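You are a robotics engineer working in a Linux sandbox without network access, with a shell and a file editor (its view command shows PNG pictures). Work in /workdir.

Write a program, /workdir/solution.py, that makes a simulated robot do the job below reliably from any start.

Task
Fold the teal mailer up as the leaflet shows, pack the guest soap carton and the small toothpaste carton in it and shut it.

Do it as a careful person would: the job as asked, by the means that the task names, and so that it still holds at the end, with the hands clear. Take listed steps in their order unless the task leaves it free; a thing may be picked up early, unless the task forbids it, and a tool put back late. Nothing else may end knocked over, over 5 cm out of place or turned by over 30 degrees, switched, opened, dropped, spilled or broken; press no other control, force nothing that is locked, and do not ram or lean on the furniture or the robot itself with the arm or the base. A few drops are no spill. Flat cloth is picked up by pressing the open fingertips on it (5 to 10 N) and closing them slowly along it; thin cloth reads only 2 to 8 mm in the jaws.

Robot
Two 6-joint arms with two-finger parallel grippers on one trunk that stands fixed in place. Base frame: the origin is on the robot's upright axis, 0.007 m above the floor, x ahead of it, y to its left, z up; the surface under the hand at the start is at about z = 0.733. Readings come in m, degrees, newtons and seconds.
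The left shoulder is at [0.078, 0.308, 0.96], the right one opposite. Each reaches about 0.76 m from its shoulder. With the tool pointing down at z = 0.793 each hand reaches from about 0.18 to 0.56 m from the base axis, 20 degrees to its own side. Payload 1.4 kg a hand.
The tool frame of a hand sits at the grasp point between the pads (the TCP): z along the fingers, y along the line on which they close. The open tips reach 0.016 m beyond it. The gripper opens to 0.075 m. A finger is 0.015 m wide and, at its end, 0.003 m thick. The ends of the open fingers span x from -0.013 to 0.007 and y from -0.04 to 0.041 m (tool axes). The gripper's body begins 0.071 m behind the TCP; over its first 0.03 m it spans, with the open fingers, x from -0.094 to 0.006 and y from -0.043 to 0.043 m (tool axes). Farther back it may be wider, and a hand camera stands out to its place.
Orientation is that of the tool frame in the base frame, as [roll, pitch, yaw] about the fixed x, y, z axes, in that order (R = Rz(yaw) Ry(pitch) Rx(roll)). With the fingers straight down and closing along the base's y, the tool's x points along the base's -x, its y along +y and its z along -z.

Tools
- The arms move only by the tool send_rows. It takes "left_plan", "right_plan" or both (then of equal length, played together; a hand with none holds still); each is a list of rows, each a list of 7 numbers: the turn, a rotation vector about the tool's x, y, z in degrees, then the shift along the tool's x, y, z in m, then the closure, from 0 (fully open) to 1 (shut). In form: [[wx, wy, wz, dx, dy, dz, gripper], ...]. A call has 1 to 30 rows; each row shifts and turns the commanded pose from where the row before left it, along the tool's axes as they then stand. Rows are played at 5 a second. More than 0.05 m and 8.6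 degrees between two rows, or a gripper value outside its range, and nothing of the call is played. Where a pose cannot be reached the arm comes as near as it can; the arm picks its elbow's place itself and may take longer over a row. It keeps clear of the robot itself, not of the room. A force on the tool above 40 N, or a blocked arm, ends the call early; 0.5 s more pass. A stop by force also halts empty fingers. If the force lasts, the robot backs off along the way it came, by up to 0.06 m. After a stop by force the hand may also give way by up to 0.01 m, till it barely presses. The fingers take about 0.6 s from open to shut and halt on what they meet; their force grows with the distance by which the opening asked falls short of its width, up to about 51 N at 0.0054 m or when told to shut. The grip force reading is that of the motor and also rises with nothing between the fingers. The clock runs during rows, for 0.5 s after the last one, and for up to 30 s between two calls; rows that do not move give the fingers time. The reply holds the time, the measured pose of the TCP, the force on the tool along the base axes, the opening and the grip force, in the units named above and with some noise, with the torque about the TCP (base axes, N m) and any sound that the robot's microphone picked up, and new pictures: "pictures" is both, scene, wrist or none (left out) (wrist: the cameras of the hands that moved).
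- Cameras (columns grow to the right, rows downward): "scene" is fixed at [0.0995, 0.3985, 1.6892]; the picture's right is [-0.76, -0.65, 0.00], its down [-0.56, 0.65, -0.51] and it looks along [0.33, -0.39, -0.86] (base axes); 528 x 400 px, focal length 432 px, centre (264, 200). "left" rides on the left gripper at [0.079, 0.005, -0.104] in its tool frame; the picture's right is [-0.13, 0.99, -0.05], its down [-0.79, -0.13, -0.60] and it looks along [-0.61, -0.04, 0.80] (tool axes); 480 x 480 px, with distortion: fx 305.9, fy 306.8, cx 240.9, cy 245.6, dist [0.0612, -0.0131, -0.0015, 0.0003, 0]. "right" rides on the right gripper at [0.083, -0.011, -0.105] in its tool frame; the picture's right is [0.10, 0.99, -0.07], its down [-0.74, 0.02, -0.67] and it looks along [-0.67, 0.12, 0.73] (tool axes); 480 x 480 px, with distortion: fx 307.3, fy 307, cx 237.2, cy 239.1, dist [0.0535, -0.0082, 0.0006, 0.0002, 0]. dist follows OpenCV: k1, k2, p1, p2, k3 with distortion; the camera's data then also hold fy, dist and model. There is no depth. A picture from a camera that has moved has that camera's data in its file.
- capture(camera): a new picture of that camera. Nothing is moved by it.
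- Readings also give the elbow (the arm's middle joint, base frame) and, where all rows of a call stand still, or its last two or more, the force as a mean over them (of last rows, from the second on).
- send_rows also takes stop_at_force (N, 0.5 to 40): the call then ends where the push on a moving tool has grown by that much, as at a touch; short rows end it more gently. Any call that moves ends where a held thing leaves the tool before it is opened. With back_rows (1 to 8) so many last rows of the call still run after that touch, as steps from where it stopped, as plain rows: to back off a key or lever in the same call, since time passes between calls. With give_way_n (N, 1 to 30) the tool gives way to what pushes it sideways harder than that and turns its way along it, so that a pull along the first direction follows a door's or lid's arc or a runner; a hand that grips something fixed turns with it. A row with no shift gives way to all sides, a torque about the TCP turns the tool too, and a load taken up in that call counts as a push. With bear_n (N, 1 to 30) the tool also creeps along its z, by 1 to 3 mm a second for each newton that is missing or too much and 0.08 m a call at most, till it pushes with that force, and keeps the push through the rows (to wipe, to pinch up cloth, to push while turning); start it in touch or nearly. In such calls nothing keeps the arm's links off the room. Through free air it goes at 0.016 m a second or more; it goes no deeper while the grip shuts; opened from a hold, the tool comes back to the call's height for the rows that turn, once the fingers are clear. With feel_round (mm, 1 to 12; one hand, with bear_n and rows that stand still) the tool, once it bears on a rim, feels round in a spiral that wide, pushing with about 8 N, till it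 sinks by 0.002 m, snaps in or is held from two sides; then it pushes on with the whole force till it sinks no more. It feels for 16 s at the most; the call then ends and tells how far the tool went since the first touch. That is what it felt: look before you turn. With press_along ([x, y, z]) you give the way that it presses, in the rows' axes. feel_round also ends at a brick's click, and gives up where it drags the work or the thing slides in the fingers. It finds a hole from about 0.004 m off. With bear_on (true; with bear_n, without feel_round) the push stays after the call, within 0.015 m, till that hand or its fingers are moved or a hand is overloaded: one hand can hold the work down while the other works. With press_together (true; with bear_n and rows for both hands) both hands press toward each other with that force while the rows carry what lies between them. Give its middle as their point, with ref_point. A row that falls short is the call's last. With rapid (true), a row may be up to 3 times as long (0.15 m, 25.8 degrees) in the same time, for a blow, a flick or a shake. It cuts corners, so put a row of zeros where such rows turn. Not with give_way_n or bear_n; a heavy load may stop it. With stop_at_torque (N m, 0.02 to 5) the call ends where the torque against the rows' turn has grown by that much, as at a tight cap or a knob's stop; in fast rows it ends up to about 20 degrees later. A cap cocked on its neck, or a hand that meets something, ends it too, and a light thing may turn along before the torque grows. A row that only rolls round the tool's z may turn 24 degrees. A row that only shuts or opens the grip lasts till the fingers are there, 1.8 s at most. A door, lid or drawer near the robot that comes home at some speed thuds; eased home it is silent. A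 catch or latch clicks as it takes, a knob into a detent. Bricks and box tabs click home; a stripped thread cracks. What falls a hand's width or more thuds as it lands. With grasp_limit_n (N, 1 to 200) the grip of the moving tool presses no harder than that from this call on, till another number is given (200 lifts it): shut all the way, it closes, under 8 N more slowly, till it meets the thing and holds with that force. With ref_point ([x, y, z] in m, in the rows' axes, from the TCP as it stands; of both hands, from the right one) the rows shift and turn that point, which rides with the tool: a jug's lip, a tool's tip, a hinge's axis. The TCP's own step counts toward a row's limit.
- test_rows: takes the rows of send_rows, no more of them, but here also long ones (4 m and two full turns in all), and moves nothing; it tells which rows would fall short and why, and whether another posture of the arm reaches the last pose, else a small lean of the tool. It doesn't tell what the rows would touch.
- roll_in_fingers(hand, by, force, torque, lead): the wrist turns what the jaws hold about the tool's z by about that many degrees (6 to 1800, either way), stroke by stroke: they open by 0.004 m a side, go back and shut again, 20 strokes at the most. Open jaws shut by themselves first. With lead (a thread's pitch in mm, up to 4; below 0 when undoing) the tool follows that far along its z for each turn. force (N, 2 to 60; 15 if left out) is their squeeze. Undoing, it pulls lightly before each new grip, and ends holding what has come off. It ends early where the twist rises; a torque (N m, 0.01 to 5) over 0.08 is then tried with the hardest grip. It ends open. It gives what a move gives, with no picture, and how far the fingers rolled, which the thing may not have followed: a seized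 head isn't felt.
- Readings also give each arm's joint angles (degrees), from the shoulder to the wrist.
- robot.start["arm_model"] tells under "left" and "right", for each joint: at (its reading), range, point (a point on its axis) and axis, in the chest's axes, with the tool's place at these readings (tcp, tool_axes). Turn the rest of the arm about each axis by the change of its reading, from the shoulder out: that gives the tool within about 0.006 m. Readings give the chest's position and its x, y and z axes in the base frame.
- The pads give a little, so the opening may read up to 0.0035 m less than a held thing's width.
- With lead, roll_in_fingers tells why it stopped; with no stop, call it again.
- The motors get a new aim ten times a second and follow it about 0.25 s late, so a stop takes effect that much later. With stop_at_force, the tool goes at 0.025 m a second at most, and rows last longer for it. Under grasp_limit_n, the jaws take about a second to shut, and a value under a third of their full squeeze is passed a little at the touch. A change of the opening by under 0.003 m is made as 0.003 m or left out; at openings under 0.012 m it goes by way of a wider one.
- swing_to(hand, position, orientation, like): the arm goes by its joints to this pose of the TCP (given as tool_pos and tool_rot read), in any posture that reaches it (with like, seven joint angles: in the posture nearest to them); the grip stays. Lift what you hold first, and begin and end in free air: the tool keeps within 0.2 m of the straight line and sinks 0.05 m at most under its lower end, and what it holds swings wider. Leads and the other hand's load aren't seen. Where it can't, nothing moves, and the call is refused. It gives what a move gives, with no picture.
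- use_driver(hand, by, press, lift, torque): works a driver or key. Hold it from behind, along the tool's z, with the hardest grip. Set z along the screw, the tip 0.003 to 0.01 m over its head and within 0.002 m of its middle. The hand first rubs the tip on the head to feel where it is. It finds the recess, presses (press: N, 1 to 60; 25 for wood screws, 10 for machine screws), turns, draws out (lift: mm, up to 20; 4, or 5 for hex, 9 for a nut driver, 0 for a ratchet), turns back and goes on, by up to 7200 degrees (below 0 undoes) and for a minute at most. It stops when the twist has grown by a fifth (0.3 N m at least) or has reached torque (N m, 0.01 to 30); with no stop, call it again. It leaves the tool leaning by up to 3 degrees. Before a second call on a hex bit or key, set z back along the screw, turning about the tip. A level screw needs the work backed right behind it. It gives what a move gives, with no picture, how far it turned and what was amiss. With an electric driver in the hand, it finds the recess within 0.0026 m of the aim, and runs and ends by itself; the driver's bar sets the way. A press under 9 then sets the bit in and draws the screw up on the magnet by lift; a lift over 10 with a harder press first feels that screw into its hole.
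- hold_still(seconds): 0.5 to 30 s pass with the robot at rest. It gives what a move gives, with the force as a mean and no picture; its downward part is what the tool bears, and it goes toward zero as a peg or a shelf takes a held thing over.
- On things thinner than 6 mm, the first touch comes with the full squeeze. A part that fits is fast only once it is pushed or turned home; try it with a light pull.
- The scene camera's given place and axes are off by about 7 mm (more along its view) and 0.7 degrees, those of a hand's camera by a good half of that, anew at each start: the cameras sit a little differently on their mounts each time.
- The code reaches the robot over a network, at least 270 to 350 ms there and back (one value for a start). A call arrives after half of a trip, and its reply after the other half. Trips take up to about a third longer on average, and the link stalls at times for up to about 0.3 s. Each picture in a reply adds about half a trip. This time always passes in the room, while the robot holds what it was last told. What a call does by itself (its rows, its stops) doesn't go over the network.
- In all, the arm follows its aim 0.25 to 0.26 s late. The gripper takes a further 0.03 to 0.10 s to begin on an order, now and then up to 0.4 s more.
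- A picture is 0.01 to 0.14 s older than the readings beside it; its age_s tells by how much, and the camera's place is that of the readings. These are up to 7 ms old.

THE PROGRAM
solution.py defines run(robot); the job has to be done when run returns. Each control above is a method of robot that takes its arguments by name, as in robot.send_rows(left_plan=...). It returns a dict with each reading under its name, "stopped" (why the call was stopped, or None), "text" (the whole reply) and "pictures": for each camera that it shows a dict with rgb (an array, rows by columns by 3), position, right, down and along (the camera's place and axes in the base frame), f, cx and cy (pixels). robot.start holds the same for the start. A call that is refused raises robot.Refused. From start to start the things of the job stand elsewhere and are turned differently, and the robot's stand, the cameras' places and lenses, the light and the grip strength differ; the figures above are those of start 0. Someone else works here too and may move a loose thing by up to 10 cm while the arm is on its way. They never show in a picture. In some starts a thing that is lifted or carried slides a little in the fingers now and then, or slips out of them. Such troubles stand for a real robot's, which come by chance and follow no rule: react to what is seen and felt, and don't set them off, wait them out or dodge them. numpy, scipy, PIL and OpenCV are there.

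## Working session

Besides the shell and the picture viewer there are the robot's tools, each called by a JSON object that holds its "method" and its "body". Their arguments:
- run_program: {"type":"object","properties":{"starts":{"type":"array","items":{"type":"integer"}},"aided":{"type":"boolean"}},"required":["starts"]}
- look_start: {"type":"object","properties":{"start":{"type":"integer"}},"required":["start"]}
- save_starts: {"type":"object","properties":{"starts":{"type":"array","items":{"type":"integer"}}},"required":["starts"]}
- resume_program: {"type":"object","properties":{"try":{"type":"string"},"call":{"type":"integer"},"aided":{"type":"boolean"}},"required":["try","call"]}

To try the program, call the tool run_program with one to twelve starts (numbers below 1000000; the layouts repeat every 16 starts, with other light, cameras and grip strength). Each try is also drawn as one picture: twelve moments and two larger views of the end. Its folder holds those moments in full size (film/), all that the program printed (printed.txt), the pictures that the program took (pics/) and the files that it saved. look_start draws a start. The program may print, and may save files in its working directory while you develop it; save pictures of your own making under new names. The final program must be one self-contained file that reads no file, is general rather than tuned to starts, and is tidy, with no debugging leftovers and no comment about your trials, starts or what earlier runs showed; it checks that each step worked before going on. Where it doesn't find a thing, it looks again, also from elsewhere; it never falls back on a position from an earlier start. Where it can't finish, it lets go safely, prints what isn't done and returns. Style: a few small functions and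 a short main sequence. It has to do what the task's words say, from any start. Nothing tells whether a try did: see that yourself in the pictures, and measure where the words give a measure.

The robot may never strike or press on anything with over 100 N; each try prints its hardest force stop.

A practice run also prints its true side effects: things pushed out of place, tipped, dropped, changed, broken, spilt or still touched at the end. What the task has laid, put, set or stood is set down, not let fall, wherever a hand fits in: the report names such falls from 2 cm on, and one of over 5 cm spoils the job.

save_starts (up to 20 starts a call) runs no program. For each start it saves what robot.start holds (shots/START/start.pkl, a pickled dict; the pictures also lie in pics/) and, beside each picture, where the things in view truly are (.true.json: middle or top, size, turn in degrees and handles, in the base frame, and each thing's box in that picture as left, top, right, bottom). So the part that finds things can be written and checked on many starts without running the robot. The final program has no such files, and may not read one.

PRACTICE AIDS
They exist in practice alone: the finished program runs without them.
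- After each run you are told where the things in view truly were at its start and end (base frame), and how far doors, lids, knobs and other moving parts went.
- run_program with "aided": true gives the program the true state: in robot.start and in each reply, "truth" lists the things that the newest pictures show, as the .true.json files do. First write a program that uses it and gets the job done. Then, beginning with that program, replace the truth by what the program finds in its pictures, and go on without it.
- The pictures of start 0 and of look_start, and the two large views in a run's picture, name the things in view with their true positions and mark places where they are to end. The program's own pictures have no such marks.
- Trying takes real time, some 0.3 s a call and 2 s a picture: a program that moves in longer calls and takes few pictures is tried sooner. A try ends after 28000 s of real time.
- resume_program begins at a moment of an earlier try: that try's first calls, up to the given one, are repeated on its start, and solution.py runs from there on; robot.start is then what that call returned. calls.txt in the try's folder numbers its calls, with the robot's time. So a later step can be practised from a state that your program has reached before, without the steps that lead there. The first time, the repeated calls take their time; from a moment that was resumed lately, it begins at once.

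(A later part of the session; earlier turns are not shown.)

{"method": "run_program", "body": {"starts": [1,2,3,10,11,12,14,15], "aided": true}}

```text
start 1: the program ran to its end; ended at 237 s after 99 calls; force stops 0; side effects: none; picture: runs/074_start1/film.png
truly, at the start (base frame, m): teal mailer middle [0.503, 0.091, 0.741], turned -8.0 degrees; guest soap carton middle [0.384, 0.393, 0.75], turned 153.0 degrees; teal mailer inside top [0.504, 0.095, 0.743], turned -8.0 degrees; small toothpaste carton middle [0.527, -0.141, 0.751], turned 20.0 degrees; teal mailer left lid wing middle [0.425, 0.28, 0.741], turned to 0.0 degrees (shut 90.0, open 0.0); teal mailer tuck flap middle [0.541, 0.346, 0.741], turned to -0.0 degrees (shut 90.0, open 0.0); teal mailer left back ear middle [0.402, 0.194, 0.741], turned to 0.0 degrees (shut 90.0, open 0.0); teal mailer lid middle [0.529, 0.264, 0.741], turned to -0.0 degrees (shut 90.0, open 0.0)
truly, at the end (base frame, m): teal mailer middle [0.503, 0.091, 0.741], turned -8.0 degrees; guest soap carton middle [0.474, 0.456, 0.75], turned 88.0 degrees; teal mailer inside top [0.504, 0.095, 0.743], turned -8.0 degrees; small toothpaste carton middle [0.527, -0.141, 0.751], turned 20.0 degrees; teal mailer right front ear middle [0.604, -0.011, 0.741], turned to -0.0 degrees (shut 90.0, open 0.0); teal mailer front wall middle [0.49, 0.005, 0.741], turned to 0.0 degrees (shut 90.0, open 0.0); teal mailer right outer wall middle [0.627, 0.073, 0.741], turned to -0.0 degrees (shut 90.0, open 0.0); teal mailer right wall top middle [0.661, 0.068, 0.741], turned to 0.0 degrees (shut 90.0, open 0.0); teal mailer left lid wing middle [0.425, 0.28, 0.741], turned to 0.0 degrees (shut 90.0,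 open 0.0); teal mailer right inner wall middle [0.695, 0.063, 0.741], turned to 0.0 degrees (shut 90.0, open 0.0); teal mailer left front ear middle [0.377, 0.023, 0.741], turned to -0.0 degrees (shut 90.0, open 0.0); teal mailer left back ear middle [0.402, 0.194, 0.741], turned to 0.0 degrees (shut 90.0, open 0.0); teal mailer tuck flap middle [0.541, 0.346, 0.741], turned to -0.0 degrees (shut 90.0, open 0.0); teal mailer lid middle [0.529, 0.264, 0.741], turned to -0.0 degrees (shut 90.0, open 0.0); teal mailer right back ear middle [0.63, 0.16, 0.741], turned to 0.0 degrees (shut 90.0, open 0.0); teal mailer left outer wall middle [0.38, 0.11, 0.741], turned to -0.0 degrees (shut 90.0, open 0.0)
truly, parts that move: teal mailer left lid wing turns from 90 (shut) to 0 (open) degrees: 0 at the start, 0 to 0 on the way, 0 at the end; teal mailer tuck flap turns from 90 (shut) to 0 (open) degrees: -0 at the start, -0 to -0 on the way, -0 at the end; teal mailer left back ear turns from 90 (shut) to 0 (open) degrees: 0 at the start, 0 to 0 on the way, 0 at the end; teal mailer lid turns from 90 (shut) to 0 (open) degrees: -0 at the start, -0 to -0 on the way, -0 at the end; teal mailer left inner wall turns from 90 (shut) to 0 (open) degrees: 0 at the start, 0 to 0 on the way, 0 at the end; teal mailer left wall top turns from 90 (shut) to 0 (open) degrees: 0 at the start, 0 to 0 on the way, 0 at the end; teal mailer left outer wall turns from 90 (shut) to 0 (open) degrees: -0 at the start, -0 to -0 on the way, -0 at the end; teal mailer back wall turns from 90 (shut) to 0 (open) degrees: -0 at the start, -0 to -0 on the way, -0 at the end
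EXC Trouble('the toothpaste cannot be picked up') [('steps', 1556), ('make_room', 870), ('pick', 841)]

start 2: the program ran to its end; ended at 657 s after 322 calls; force stops 0; side effects: gift box left back ear is still touched; picture: runs/074_start2/film.png
truly, at the start (base frame, m): teal mailer middle [0.47, -0.225, 0.75], turned -137.0 degrees; guest soap carton middle [0.525, 0.029, 0.758], turned 96.0 degrees; teal mailer inside top [0.473, -0.227, 0.751], turned -137.0 degrees; small toothpaste carton middle [0.374, -0.641, 0.759], turned -125.0 degrees; teal mailer right front ear middle [0.327, -0.241, 0.75], turned to -0.0 degrees (shut 90.0, open 0.0); teal mailer right inner wall middle [0.329, -0.358, 0.75], turned to 0.0 degrees (shut 90.0, open 0.0); teal mailer right wall top middle [0.354, -0.334, 0.75], turned to 0.0 degrees (shut 90.0, open 0.0); teal mailer right outer wall middle [0.379, -0.31, 0.75], turned to -0.0 degrees (shut 90.0, open 0.0); teal mailer front wall middle [0.41, -0.161, 0.75], turned to 0.0 degrees (shut 90.0, open 0.0); teal mailer right back ear middle [0.446, -0.366, 0.75], turned to 0.0 degrees (shut 90.0, open 0.0); teal mailer back wall middle [0.531, -0.289, 0.75], turned to -0.0 degrees (shut 90.0, open 0.0); teal mailer right lid wing middle [0.514, -0.424, 0.75], turned to 0.0 degrees (shut 90.0, open 0.0); teal mailer left front ear middle [0.494, -0.083, 0.75], turned to -0.0 degrees (shut 90.0, open 0.0); teal mailer lid middle [0.59, -0.351, 0.75], turned to -0.0 degrees (shut 90.0, open 0.0); teal mailer left outer wall middle [0.561, -0.139, 0.75], turned to -0.0 degrees (shut 90.0, open 0.0); teal mailer left back ear middle [0.613, -0.209, 0.75], turned to 0.0 degrees (shut 90.0, open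 0.0)
truly, at the end (base frame, m): teal mailer middle [0.417, 0.009, 0.75], turned -83.0 degrees; guest soap carton middle [0.546, 0.29, 0.758], turned 91.0 degrees; small toothpaste carton middle [0.374, -0.641, 0.759], turned -125.0 degrees; teal mailer right front ear middle [0.396, -0.086, 0.78], turned to 86.8 degrees (shut 90.0, open 0.0); teal mailer left back ear middle [0.44, 0.103, 0.782], turned to 87.6 degrees (shut 90.0, open 0.0); teal mailer left front ear middle [0.374, 0.094, 0.78], turned to 90.8 degrees (shut 90.0, open 0.0); teal mailer left outer wall middle [0.401, 0.133, 0.75], turned to 0.4 degrees (shut 90.0, open 0.0); teal mailer right outer wall middle [0.432, -0.115, 0.75], turned to 0.0 degrees (shut 90.0, open 0.0); teal mailer right wall top middle [0.436, -0.15, 0.751], turned to 17.5 degrees (shut 90.0, open 0.0); teal mailer left wall top middle [0.397, 0.167, 0.75], turned to 0.0 degrees (shut 90.0, open 0.0); teal mailer right back ear middle [0.48, -0.097, 0.781], turned to 23.3 degrees (shut 90.0, open 0.0); teal mailer front wall middle [0.36, 0.002, 0.781], turned to 89.6 degrees (shut 90.0, open 0.0); teal mailer back wall middle [0.476, 0.016, 0.781], turned to 84.5 degrees (shut 90.0, open 0.0); teal mailer right inner wall middle [0.44, -0.182, 0.761], turned to -0.8 degrees (shut 90.0, open 0.0); teal mailer left lid wing middle [0.473, 0.122, 0.867], turned to -1.4 degrees (shut 90.0, open 0.0); teal mailer left inner wall middle [0.393, 0.201, 0.75], turned to -0.0 degrees (shut 90.0, open 0.0)
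truly, parts that move: teal mailer right front ear turns from 90 (shut) to 0 (open) degrees: -0 at the start, -31.1 to 164.2 on the way, 86.8 at the end; teal mailer right inner wall turns from 90 (shut) to 0 (open) degrees: 0 at the start, -0.9 to 13.9 on the way, -0.8 at the end; teal mailer right wall top turns from 90 (shut) to 0 (open) degrees: 0 at the start, 0 to 30.2 on the way, 17.5 at the end; teal mailer right outer wall turns from 90 (shut) to 0 (open) degrees: -0 at the start, -0 to 4.5 on the way, 0 at the end; teal mailer front wall turns from 90 (shut) to 0 (open) degrees: 0 at the start, -0.2 to 149.2 on the way, 89.6 at the end; teal mailer right back ear turns from 90 (shut) to 0 (open) degrees: 0 at the start, -12.8 to 54.2 on the way, 23.3 at the end; teal mailer back wall turns from 90 (shut) to 0 (open) degrees: -0 at the start, -0 to 142.2 on the way, 84.5 at the end; teal mailer right lid wing turns from 90 (shut) to 0 (open) degrees: 0 at the start, -0.1 to 60.8 on the way, 41.5 at the end
EXC Trouble('the tabs of the right wall do not go into their slots') [('steps', 1556), ('fold_sides', 1174), ('fold_side', 1165), ('_dev_tabs', 1552), ('seat_tabs', 1155)]

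start 3: the program ran to its end; ended at 411 s after 174 calls; force stops 0; side effects: none; picture: runs/074_start3/film.png
truly, at the start (base frame, m): teal mailer middle [0.33, 0.088, 0.741], turned -35.0 degrees; guest soap carton middle [0.341, 0.377, 0.749], turned 134.0 degrees; teal mailer inside top [0.332, 0.092, 0.742], turned -35.0 degrees; small toothpaste carton middle [0.429, -0.298, 0.749], turned -176.0 degrees; teal mailer back wall middle [0.38, 0.161, 0.741], turned to -0.0 degrees (shut 90.0, open 0.0); teal mailer left back ear middle [0.285, 0.225, 0.741], turned to 0.0 degrees (shut 90.0, open 0.0); teal mailer lid middle [0.43, 0.232, 0.741], turned to -0.0 degrees (shut 90.0, open 0.0); teal mailer left lid wing middle [0.343, 0.292, 0.741], turned to 0.0 degrees (shut 90.0, open 0.0); teal mailer left outer wall middle [0.227, 0.16, 0.741], turned to -0.0 degrees (shut 90.0, open 0.0); teal mailer front wall middle [0.28, 0.017, 0.741], turned to 0.0 degrees (shut 90.0, open 0.0); teal mailer left wall top middle [0.199, 0.18, 0.741], turned to 0.0 degrees (shut 90.0, open 0.0); teal mailer right back ear middle [0.474, 0.094, 0.741], turned to 0.0 degrees (shut 90.0, open 0.0); teal mailer right front ear middle [0.375, -0.048, 0.741], turned to -0.0 degrees (shut 90.0, open 0.0); teal mailer tuck flap middle [0.477, 0.3, 0.741], turned to -0.0 degrees (shut 90.0, open 0.0); teal mailer right lid wing middle [0.516, 0.172, 0.741], turned to 0.0 degrees (shut 90.0, open 0.0); teal mailer left inner wall middle [0.171, 0.199, 0.741], turned to 0.0 degrees (shut 90.0, open 0.0)
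truly, at the end (base frame, m): teal mailer middle [0.35, -0.047, 0.747], turned -7.0 degrees; guest soap carton middle [0.408, 0.421, 0.749], turned 89.0 degrees; teal mailer inside top [0.35, -0.043, 0.748], turned -7.0 degrees; small toothpaste carton middle [0.405, -0.402, 0.749], turned -90.0 degrees; teal mailer front wall middle [0.339, -0.127, 0.771], turned to 30.2 degrees (shut 90.0, open 0.0); teal mailer tuck flap middle [0.382, 0.208, 0.741], turned to 0.1 degrees (shut 90.0, open 0.0); teal mailer left lid wing middle [0.267, 0.14, 0.741], turned to 0.1 degrees (shut 90.0, open 0.0); teal mailer lid middle [0.372, 0.126, 0.741], turned to 0.0 degrees (shut 90.0, open 0.0); teal mailer left front ear middle [0.225, -0.112, 0.77], turned to 0.0 degrees (shut 90.0, open 0.0); teal mailer right front ear middle [0.454, -0.141, 0.77], turned to 0.0 degrees (shut 90.0, open 0.0); teal mailer left back ear middle [0.246, 0.053, 0.741], turned to 0.1 degrees (shut 90.0, open 0.0); teal mailer back wall middle [0.361, 0.041, 0.741], turned to 5.8 degrees (shut 90.0, open 0.0); teal mailer right lid wing middle [0.476, 0.113, 0.741], turned to 0.0 degrees (shut 90.0, open 0.0); teal mailer left outer wall middle [0.226, -0.031, 0.747], turned to 0.5 degrees (shut 90.0, open 0.0); teal mailer left wall top middle [0.191, -0.027, 0.747], turned to -0.5 degrees (shut 90.0, open 0.0); teal mailer right outer wall middle [0.474, -0.062, 0.747], turned to 0.3 degrees (shut 90.0, open 0.0)
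truly, parts that move: teal mailer back wall turns from 90 (shut) to 0 (open) degrees: -0 at the start, -0 to 30.3 on the way, 5.8 at the end; teal mailer left back ear turns from 90 (shut) to 0 (open) degrees: 0 at the start, 0 to 0.1 on the way, 0.1 at the end; teal mailer lid turns from 90 (shut) to 0 (open) degrees: -0 at the start, -0.1 to 0.4 on the way, 0 at the end; teal mailer left lid wing turns from 90 (shut) to 0 (open) degrees: 0 at the start, 0 to 0.1 on the way, 0.1 at the end; teal mailer left outer wall turns from 90 (shut) to 0 (open) degrees: -0 at the start, -0 to 1.9 on the way, 0.5 at the end; teal mailer front wall turns from 90 (shut) to 0 (open) degrees: 0 at the start, 0 to 71.6 on the way, 30.2 at the end; teal mailer left wall top turns from 90 (shut) to 0 (open) degrees: 0 at the start, -3 to 0 on the way, -0.5 at the end; teal mailer right back ear turns from 90 (shut) to 0 (open) degrees: 0 at the start, 0 to 0.1 on the way, 0 at the end
EXC Trouble('the mailer is not to be seen as it should be') [('steps', 1556), ('fold_walls', 1012), ('view', 746), ('see', 735)]

start 10: the program ran to its end; ended at 192 s after 84 calls; force stops 0; side effects: none; picture: runs/074_start10/film.png
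truly, at the start (base frame, m): teal mailer middle [0.388, -0.058, 0.732], turned -64.0 degrees; guest soap carton middle [0.424, 0.211, 0.74], turned 70.0 degrees; teal mailer inside top [0.392, -0.057, 0.733], turned -64.0 degrees; small toothpaste carton middle [0.383, -0.399, 0.741], turned -125.0 degrees; teal mailer right front ear middle [0.361, -0.2, 0.732], turned to -0.0 degrees (shut 90.0, open 0.0); teal mailer right outer wall middle [0.443, -0.171, 0.732], turned to -0.0 degrees (shut 90.0, open 0.0); teal mailer right wall top middle [0.458, -0.202, 0.732], turned to 0.0 degrees (shut 90.0, open 0.0); teal mailer right inner wall middle [0.473, -0.233, 0.732], turned to 0.0 degrees (shut 90.0, open 0.0); teal mailer left front ear middle [0.26, 0.007, 0.732], turned to -0.0 degrees (shut 90.0, open 0.0); teal mailer front wall middle [0.309, -0.097, 0.732], turned to 0.0 degrees (shut 90.0, open 0.0); teal mailer left outer wall middle [0.333, 0.054, 0.732], turned to -0.0 degrees (shut 90.0, open 0.0); teal mailer left wall top middle [0.318, 0.085, 0.732], turned to 0.0 degrees (shut 90.0, open 0.0); teal mailer left inner wall middle [0.303, 0.116, 0.732], turned to 0.0 degrees (shut 90.0, open 0.0); teal mailer right back ear middle [0.516, -0.124, 0.732], turned to 0.0 degrees (shut 90.0, open 0.0); teal mailer left back ear middle [0.416, 0.083, 0.732], turned to 0.0 degrees (shut 90.0, open 0.0); teal mailer back wall middle [0.467, -0.02, 0.732], turned to -0.0 degrees (shut 90.0, open 0.0)
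truly, at the end (base frame, m): teal mailer middle [0.364, 0.054, 0.732], turned -24.0 degrees; teal mailer inside top [0.366, 0.057, 0.733], turned -24.0 degrees; small toothpaste carton middle [0.461, -0.435, 0.741], turned -90.0 degrees; teal mailer right front ear middle [0.433, -0.073, 0.732], turned to 0.0 degrees (shut 90.0, open 0.0); teal mailer left outer wall middle [0.25, 0.105, 0.732], turned to -0.0 degrees (shut 90.0, open 0.0); teal mailer left wall top middle [0.219, 0.12, 0.732], turned to 0.0 degrees (shut 90.0, open 0.0); teal mailer left back ear middle [0.295, 0.18, 0.732], turned to 0.0 degrees (shut 90.0, open 0.0); teal mailer front wall middle [0.328, -0.026, 0.732], turned to -0.0 degrees (shut 90.0, open 0.0); teal mailer left front ear middle [0.224, 0.022, 0.732], turned to 0.0 degrees (shut 90.0, open 0.0); teal mailer left inner wall middle [0.188, 0.134, 0.732], turned to 0.0 degrees (shut 90.0, open 0.0); teal mailer right outer wall middle [0.478, 0.002, 0.732], turned to -0.0 degrees (shut 90.0, open 0.0); teal mailer back wall middle [0.401, 0.134, 0.732], turned to -0.0 degrees (shut 90.0, open 0.0); teal mailer right wall top middle [0.51, -0.013, 0.732], turned to 0.0 degrees (shut 90.0, open 0.0); teal mailer right inner wall middle [0.541, -0.027, 0.732], turned to 0.0 degrees (shut 90.0, open 0.0); teal mailer left lid wing middle [0.341, 0.256, 0.732], turned to 0.0 degrees (shut 90.0, open 0.0); teal mailer lid middle [0.436, 0.213, 0.732], turned to 0.0 degrees (shut 90.0, open 0.0)
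truly, parts that move: teal mailer right front ear turns from 90 (shut) to 0 (open) degrees: -0 at the start, -0 to -0 on the way, 0 at the end; teal mailer right outer wall turns from 90 (shut) to 0 (open) degrees: -0 at the start, -0 to -0 on the way, -0 at the end; teal mailer right wall top turns from 90 (shut) to 0 (open) degrees: 0 at the start, 0 to 0 on the way, 0 at the end; teal mailer right inner wall turns from 90 (shut) to 0 (open) degrees: 0 at the start, 0 to 0 on the way, 0 at the end; teal mailer left front ear turns from 90 (shut) to 0 (open) degrees: -0 at the start, -0 to -0 on the way, 0 at the end; teal mailer front wall turns from 90 (shut) to 0 (open) degrees: 0 at the start, 0 to 0 on the way, -0 at the end; teal mailer left outer wall turns from 90 (shut) to 0 (open) degrees: -0 at the start, -0 to -0 on the way, -0 at the end; teal mailer left wall top turns from 90 (shut) to 0 (open) degrees: 0 at the start, 0 to 0 on the way, 0 at the end
EXC Trouble('the mailer is not to be seen as it should be') [('steps', 1556), ('fold_walls', 987), ('lay_out', 943), ('drag', 930), ('see', 735)]

start 11: the program ran to its end; ended at 354 s after 156 calls; force stops 0; side effects: none; picture: runs/074_start11/film.png
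truly, at the start (base frame, m): teal mailer middle [0.284, -0.149, 0.748], turned -91.0 degrees; guest soap carton middle [0.355, 0.168, 0.756], turned -138.0 degrees; teal mailer inside top [0.288, -0.149, 0.75], turned -91.0 degrees; small toothpaste carton middle [0.239, -0.553, 0.756], turned 106.0 degrees; teal mailer left wall top middle [0.288, 0.011, 0.748], turned to 0.0 degrees (shut 90.0, open 0.0); teal mailer left outer wall middle [0.287, -0.024, 0.748], turned to -0.0 degrees (shut 90.0, open 0.0); teal mailer left inner wall middle [0.288, 0.045, 0.748], turned to 0.0 degrees (shut 90.0, open 0.0); teal mailer left front ear middle [0.2, -0.032, 0.748], turned to -0.0 degrees (shut 90.0, open 0.0); teal mailer left back ear middle [0.373, -0.036, 0.748], turned to 0.0 degrees (shut 90.0, open 0.0); teal mailer right inner wall middle [0.28, -0.343, 0.748], turned to 0.0 degrees (shut 90.0, open 0.0); teal mailer right wall top middle [0.281, -0.309, 0.748], turned to 0.0 degrees (shut 90.0, open 0.0); teal mailer right outer wall middle [0.282, -0.274, 0.748], turned to -0.0 degrees (shut 90.0, open 0.0); teal mailer right back ear middle [0.369, -0.266, 0.748], turned to 0.0 degrees (shut 90.0, open 0.0); teal mailer front wall middle [0.197, -0.147, 0.748], turned to 0.0 degrees (shut 90.0, open 0.0); teal mailer back wall middle [0.372, -0.151, 0.748], turned to -0.0 degrees (shut 90.0, open 0.0); teal mailer right front ear middle [0.195, -0.262, 0.748], turned to -0.0 degrees (shut 90.0, open 0.0)
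truly, at the end (base frame, m): teal mailer middle [0.335, -0.049, 0.753], turned -12.0 degrees; guest soap carton middle [0.402, 0.385, 0.756], turned 90.0 degrees; teal mailer inside top [0.336, -0.045, 0.754], turned -12.0 degrees; small toothpaste carton middle [0.239, -0.553, 0.756], turned 106.0 degrees; teal mailer front wall middle [0.318, -0.131, 0.771], turned to 21.8 degrees (shut 90.0, open 0.0); teal mailer left lid wing middle [0.268, 0.144, 0.748], turned to 0.1 degrees (shut 90.0, open 0.0); teal mailer tuck flap middle [0.388, 0.203, 0.748], turned to 0.1 degrees (shut 90.0, open 0.0); teal mailer lid middle [0.371, 0.122, 0.748], turned to -0.2 degrees (shut 90.0, open 0.0); teal mailer left front ear middle [0.205, -0.106, 0.771], turned to 0.0 degrees (shut 90.0, open 0.0); teal mailer right front ear middle [0.43, -0.154, 0.771], turned to 0.0 degrees (shut 90.0, open 0.0); teal mailer left back ear middle [0.24, 0.06, 0.748], turned to 0.1 degrees (shut 90.0, open 0.0); teal mailer back wall middle [0.353, 0.037, 0.748], turned to 4.7 degrees (shut 90.0, open 0.0); teal mailer right lid wing middle [0.474, 0.1, 0.748], turned to 0.1 degrees (shut 90.0, open 0.0); teal mailer left outer wall middle [0.213, -0.023, 0.753], turned to 0.7 degrees (shut 90.0, open 0.0); teal mailer right outer wall middle [0.457, -0.075, 0.753], turned to 0.5 degrees (shut 90.0, open 0.0); teal mailer left wall top middle [0.179, -0.015, 0.753], turned to -0.9 degrees (shut 90.0, open 0.0)
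truly, parts that move: teal mailer left wall top turns from 90 (shut) to 0 (open) degrees: 0 at the start, -1.3 to 0 on the way, -0.9 at the end; teal mailer left outer wall turns from 90 (shut) to 0 (open) degrees: -0 at the start, -0 to 0.9 on the way, 0.7 at the end; teal mailer left inner wall turns from 90 (shut) to 0 (open) degrees: 0 at the start, -0.8 to 0 on the way, -0.8 at the end; teal mailer left front ear turns from 90 (shut) to 0 (open) degrees: -0 at the start, -0.1 to -0 on the way, 0 at the end; teal mailer left back ear turns from 90 (shut) to 0 (open) degrees: 0 at the start, 0 to 0.1 on the way, 0.1 at the end; teal mailer right inner wall turns from 90 (shut) to 0 (open) degrees: 0 at the start, 0 to 0 on the way, 0 at the end; teal mailer right wall top turns from 90 (shut) to 0 (open) degrees: 0 at the start, 0 to 0.1 on the way, 0 at the end; teal mailer right outer wall turns from 90 (shut) to 0 (open) degrees: -0 at the start, -0 to 1.4 on the way, 0.5 at the end
EXC Trouble('the mailer is not to be seen as it should be') [('steps', 1556), ('fold_walls', 990), ('view', 746), ('see', 735)]

start 12: the program ran to its end; ended at 1003 s after 455 calls; force stops 0; side effects: none; picture: runs/074_start12/film.png
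truly, at the start (base frame, m): teal mailer middle [0.437, -0.099, 0.737], turned -102.0 degrees; guest soap carton middle [0.53, 0.239, 0.745], turned 87.0 degrees; teal mailer inside top [0.441, -0.099, 0.738], turned -102.0 degrees; small toothpaste carton middle [0.558, -0.36, 0.745], turned -51.0 degrees; teal mailer right inner wall middle [0.397, -0.289, 0.737], turned to 0.0 degrees (shut 90.0, open 0.0); teal mailer right wall top middle [0.404, -0.255, 0.737], turned to 0.0 degrees (shut 90.0, open 0.0); teal mailer right outer wall middle [0.411, -0.221, 0.737], turned to -0.0 degrees (shut 90.0, open 0.0); teal mailer right front ear middle [0.328, -0.193, 0.737], turned to -0.0 degrees (shut 90.0, open 0.0); teal mailer left inner wall middle [0.477, 0.091, 0.737], turned to 0.0 degrees (shut 90.0, open 0.0)
truly, at the end (base frame, m): teal mailer middle [0.433, -0.012, 0.737], turned -94.0 degrees; teal mailer left wall top middle [0.439, 0.078, 0.801], turned to 82.3 degrees (shut 90.0, open 0.0); teal mailer right wall top middle [0.427, -0.102, 0.8], turned to 82.7 degrees (shut 90.0, open 0.0); teal mailer left outer wall middle [0.439, 0.081, 0.769], turned to 89.6 degrees (shut 90.0, open 0.0); teal mailer left inner wall middle [0.439, 0.074, 0.77], turned to 97.0 degrees (shut 90.0, open 0.0); teal mailer right outer wall middle [0.427, -0.105, 0.769], turned to 89.6 degrees (shut 90.0, open 0.0); teal mailer right inner wall middle [0.427, -0.098, 0.77], turned to 96.6 degrees (shut 90.0, open 0.0); teal mailer lid middle [0.433, -0.012, 0.798], turned to 91.3 degrees (shut 90.0, open 0.0); teal mailer front wall middle [0.376, -0.008, 0.768], turned to 89.2 degrees (shut 90.0, open 0.0)
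truly, parts that move: teal mailer right inner wall turns from 90 (shut) to 0 (open) degrees: 0 at the start, 0 to 107.7 on the way, 96.6 at the end; teal mailer right wall top turns from 90 (shut) to 0 (open) degrees: 0 at the start, 0 to 99.1 on the way, 82.7 at the end; teal mailer right outer wall turns from 90 (shut) to 0 (open) degrees: -0 at the start, -0 to 90.4 on the way, 89.6 at the end; teal mailer right front ear turns from 90 (shut) to 0 (open) degrees: -0 at the start, -14.8 to 164.3 on the way, 89.5 at the end; teal mailer left inner wall turns from 90 (shut) to 0 (open) degrees: 0 at the start, 0 to 106.4 on the way, 97 at the end; teal mailer right back ear turns from 90 (shut) to 0 (open) degrees: 0 at the start, -15.8 to 152.5 on the way, 89.5 at the end; teal mailer right lid wing turns from 90 (shut) to 0 (open) degrees: 0 at the start, -0.2 to 172 on the way, 103.2 at the end; teal mailer front wall turns from 90 (shut) to 0 (open) degrees: 0 at the start, 0 to 143.5 on the way, 89.2 at the end

start 14: the program ran to its end; ended at 558 s after 225 calls; force stops 0; side effects: none; picture: runs/074_start14/film.png
truly, at the start (base frame, m): teal mailer middle [0.328, -0.065, 0.746], turned -102.0 degrees; guest soap carton middle [0.439, 0.204, 0.754], turned -42.0 degrees; teal mailer inside top [0.332, -0.066, 0.748], turned -102.0 degrees; small toothpaste carton middle [0.293, -0.365, 0.754], turned 135.0 degrees; teal mailer right inner wall middle [0.287, -0.255, 0.746], turned to 0.0 degrees (shut 90.0, open 0.0); teal mailer right wall top middle [0.295, -0.221, 0.746], turned to 0.0 degrees (shut 90.0, open 0.0); teal mailer right outer wall middle [0.302, -0.187, 0.746], turned to -0.0 degrees (shut 90.0, open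 0.0); teal mailer right back ear middle [0.389, -0.195, 0.746], turned to 0.0 degrees (shut 90.0, open 0.0); teal mailer right front ear middle [0.219, -0.159, 0.746], turned to -0.0 degrees (shut 90.0, open 0.0); teal mailer right lid wing middle [0.477, -0.204, 0.746], turned to 0.0 degrees (shut 90.0, open 0.0); teal mailer back wall middle [0.414, -0.083, 0.746], turned to -0.0 degrees (shut 90.0, open 0.0); teal mailer front wall middle [0.242, -0.047, 0.746], turned to 0.0 degrees (shut 90.0, open 0.0); teal mailer lid middle [0.498, -0.101, 0.746], turned to -0.0 degrees (shut 90.0, open 0.0); teal mailer tuck flap middle [0.579, -0.118, 0.746], turned to -0.0 degrees (shut 90.0, open 0.0); teal mailer left back ear middle [0.436, 0.03, 0.746], turned to 0.0 degrees (shut 90.0, open 0.0); teal mailer left outer wall middle [0.354, 0.058, 0.746], turned to -0.0 degrees (shut 90.0, open 0.0)
truly, at the end (base frame, m): teal mailer middle [0.361, -0.062, 0.752], turned -6.0 degrees; guest soap carton middle [0.517, 0.395, 0.754], turned 91.0 degrees; teal mailer inside top [0.361, -0.058, 0.753], turned -6.0 degrees; small toothpaste carton middle [0.432, -0.405, 0.754], turned -90.0 degrees; teal mailer front wall middle [0.352, -0.146, 0.772], turned to 22.2 degrees (shut 90.0, open 0.0); teal mailer left front ear middle [0.238, -0.133, 0.771], turned to -0.0 degrees (shut 90.0, open 0.0); teal mailer tuck flap middle [0.387, 0.193, 0.746], turned to 0.1 degrees (shut 90.0, open 0.0); teal mailer left lid wing middle [0.274, 0.122, 0.746], turned to 0.1 degrees (shut 90.0, open 0.0); teal mailer lid middle [0.379, 0.111, 0.746], turned to -0.1 degrees (shut 90.0, open 0.0); teal mailer right front ear middle [0.466, -0.157, 0.771], turned to -0.0 degrees (shut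 90.0, open 0.0); teal mailer left outer wall middle [0.236, -0.049, 0.752], turned to 0.6 degrees (shut 90.0, open 0.0); teal mailer left back ear middle [0.255, 0.035, 0.746], turned to 0.1 degrees (shut 90.0, open 0.0); teal mailer back wall middle [0.37, 0.025, 0.746], turned to 5.8 degrees (shut 90.0, open 0.0); teal mailer left wall top middle [0.202, -0.046, 0.752], turned to -0.6 degrees (shut 90.0, open 0.0); teal mailer right lid wing middle [0.483, 0.1, 0.746], turned to 0.1 degrees (shut 90.0, open 0.0); teal mailer right outer wall middle [0.485, -0.075, 0.752], turned to 0.4 degrees (shut 90.0, open 0.0)
truly, parts that move: teal mailer right inner wall turns from 90 (shut) to 0 (open) degrees: 0 at the start, 0 to 0 on the way, 0 at the end; teal mailer right wall top turns from 90 (shut) to 0 (open) degrees: 0 at the start, 0 to 0 on the way, -0 at the end; teal mailer right outer wall turns from 90 (shut) to 0 (open) degrees: -0 at the start, -0 to 1.9 on the way, 0.4 at the end; teal mailer right back ear turns from 90 (shut) to 0 (open) degrees: 0 at the start, 0 to 0.2 on the way, 0.2 at the end; teal mailer right front ear turns from 90 (shut) to 0 (open) degrees: -0 at the start, -0 to -0 on the way, -0 at the end; teal mailer right lid wing turns from 90 (shut) to 0 (open) degrees: 0 at the start, 0 to 0.1 on the way, 0.1 at the end; teal mailer back wall turns from 90 (shut) to 0 (open) degrees: -0 at the start, -0 to 25.2 on the way, 5.8 at the end; teal mailer front wall turns from 90 (shut) to 0 (open) degrees: 0 at the start, -0.1 to 49.2 on the way, 22.2 at the end
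EXC Trouble('the blank cannot be lifted off the table') [('steps', 1556), ('fold_walls', 992)]

start 15: the program ran to its end; ended at 598 s after 307 calls; force stops 0; side effects: gift box left front ear is still touched; gift box left dust is still touched; picture: runs/074_start15/film.png
truly, at the start (base frame, m): teal mailer middle [0.446, -0.034, 0.746], turned -134.0 degrees; guest soap carton middle [0.571, 0.289, 0.753], turned 164.0 degrees; teal mailer inside top [0.449, -0.037, 0.747], turned -134.0 degrees; small toothpaste carton middle [0.435, -0.338, 0.754], turned 107.0 degrees; teal mailer front wall middle [0.383, 0.027, 0.746], turned to 0.0 degrees (shut 90.0, open 0.0); teal mailer left front ear middle [0.464, 0.109, 0.746], turned to -0.0 degrees (shut 90.0, open 0.0); teal mailer right front ear middle [0.304, -0.056, 0.746], turned to -0.0 degrees (shut 90.0, open 0.0); teal mailer left outer wall middle [0.533, 0.056, 0.746], turned to -0.0 degrees (shut 90.0, open 0.0); teal mailer right outer wall middle [0.359, -0.124, 0.746], turned to -0.0 degrees (shut 90.0, open 0.0); teal mailer left wall top middle [0.557, 0.081, 0.746], turned to 0.0 degrees (shut 90.0, open 0.0); teal mailer right wall top middle [0.334, -0.149, 0.746], turned to 0.0 degrees (shut 90.0, open 0.0); teal mailer left inner wall middle [0.581, 0.105, 0.746], turned to 0.0 degrees (shut 90.0, open 0.0); teal mailer back wall middle [0.509, -0.095, 0.746], turned to -0.0 degrees (shut 90.0, open 0.0); teal mailer right inner wall middle [0.311, -0.173, 0.746], turned to 0.0 degrees (shut 90.0, open 0.0); teal mailer left back ear middle [0.588, -0.012, 0.746], turned to 0.0 degrees (shut 90.0, open 0.0); teal mailer right back ear middle [0.428, -0.177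, 0.746], turned to 0.0 degrees (shut 90.0, open 0.0)
truly, at the end (base frame, m): teal mailer middle [0.4, 0.007, 0.746], turned -85.0 degrees; guest soap carton middle [0.571, 0.289, 0.753], turned 164.0 degrees; small toothpaste carton middle [0.527, -0.437, 0.754], turned -90.0 degrees; teal mailer right back ear middle [0.445, -0.08, 0.779], turned to 85.9 degrees (shut 90.0, open 0.0); teal mailer left back ear middle [0.438, 0.124, 0.777], turned to 28.1 degrees (shut 90.0, open 0.0); teal mailer right outer wall middle [0.412, -0.117, 0.746], turned to -0.0 degrees (shut 90.0, open 0.0); teal mailer right front ear middle [0.377, -0.085, 0.777], turned to 89.5 degrees (shut 90.0, open 0.0); teal mailer left outer wall middle [0.389, 0.132, 0.746], turned to 0.2 degrees (shut 90.0, open 0.0); teal mailer left front ear middle [0.359, 0.096, 0.777], turned to 85.7 degrees (shut 90.0, open 0.0); teal mailer right wall top middle [0.416, -0.152, 0.746], turned to 0.2 degrees (shut 90.0, open 0.0); teal mailer left wall top middle [0.385, 0.167, 0.746], turned to -0.0 degrees (shut 90.0, open 0.0); teal mailer back wall middle [0.461, 0.013, 0.777], turned to 82.5 degrees (shut 90.0, open 0.0); teal mailer right inner wall middle [0.419, -0.186, 0.746], turned to 0.1 degrees (shut 90.0, open 0.0); teal mailer left lid wing middle [0.457, 0.118, 0.864], turned to 15.0 degrees (shut 90.0, open 0.0); teal mailer left inner wall middle [0.382, 0.201, 0.746], turned to -0.0 degrees (shut 90.0, open 0.0); teal mailer right lid wing middle [0.483, -0.09, 0.863], turned to 0.8 degrees (shut 90.0, open 0.0)
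truly, parts that move: teal mailer front wall turns from 90 (shut) to 0 (open) degrees: 0 at the start, 0 to 146.9 on the way, 88 at the end; teal mailer left front ear turns from 90 (shut) to 0 (open) degrees: -0 at the start, -24.6 to 162.4 on the way, 85.7 at the end; teal mailer right front ear turns from 90 (shut) to 0 (open) degrees: -0 at the start, -24.6 to 163.9 on the way, 89.5 at the end; teal mailer left outer wall turns from 90 (shut) to 0 (open) degrees: -0 at the start, -0.2 to 0.2 on the way, 0.2 at the end; teal mailer right outer wall turns from 90 (shut) to 0 (open) degrees: -0 at the start, -0.7 to 1.9 on the way, -0 at the end; teal mailer left wall top turns from 90 (shut) to 0 (open) degrees: 0 at the start, 0 to 0 on the way, -0 at the end; teal mailer right wall top turns from 90 (shut) to 0 (open) degrees: 0 at the start, 0 to 0.4 on the way, 0.2 at the end; teal mailer left inner wall turns from 90 (shut) to 0 (open) degrees: 0 at the start, 0 to 0 on the way, -0 at the end
EXC Trouble('the tabs of the right wall do not go into their slots') [('steps', 1556), ('fold_sides', 1174), ('fold_side', 1165), ('_dev_tabs', 1552), ('seat_tabs', 1155)]
```

```bash
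cd /workdir && ls && wc -l src/*
```

```text
all.py
bot0.py
cal13.pkl
crop.py
dry.py
e0.py
e1.py
e10.py
e11.py
e12.py
e13.py
e14.py
e15.py
e16.py
e17.py
e18.py
e19.py
e2.py
e20.py
e21.py
e22.py
e23.py
e24.py
e25.py
e26.py
e27.py
e28.py
e3.py
e4.py
e5.py
e6.py
e7.py
e8.py
e9.py
geo.py
kin.py
kin0.py
lib0.py
mk.sh
model.py
mont.py
pics
plot.py
rect.py
relook.py
remap.py
runs
shots
solution.py
src
src_run59
start0
sub.py
t1.py
t10.py
t11.py
t12.py
t13.py
t14.py
t15.py
t2.py
t20.py
t21.py
t22.py
t3.py
t4.py
t5.py
t6.py
t7.py
t7b.py
t8.py
t9.py
v
  235 src/a_motion.py
  439 src/b_vision.py
  116 src/c_1base.py
  121 src/c_2cartons.py
  133 src/c_3walls.py
   51 src/c_4ears.py
   81 src/c_5sides.py
  122 src/c_6lid.py
   28 src/c_7main.py
  257 src/dev.py
 1583 total
```

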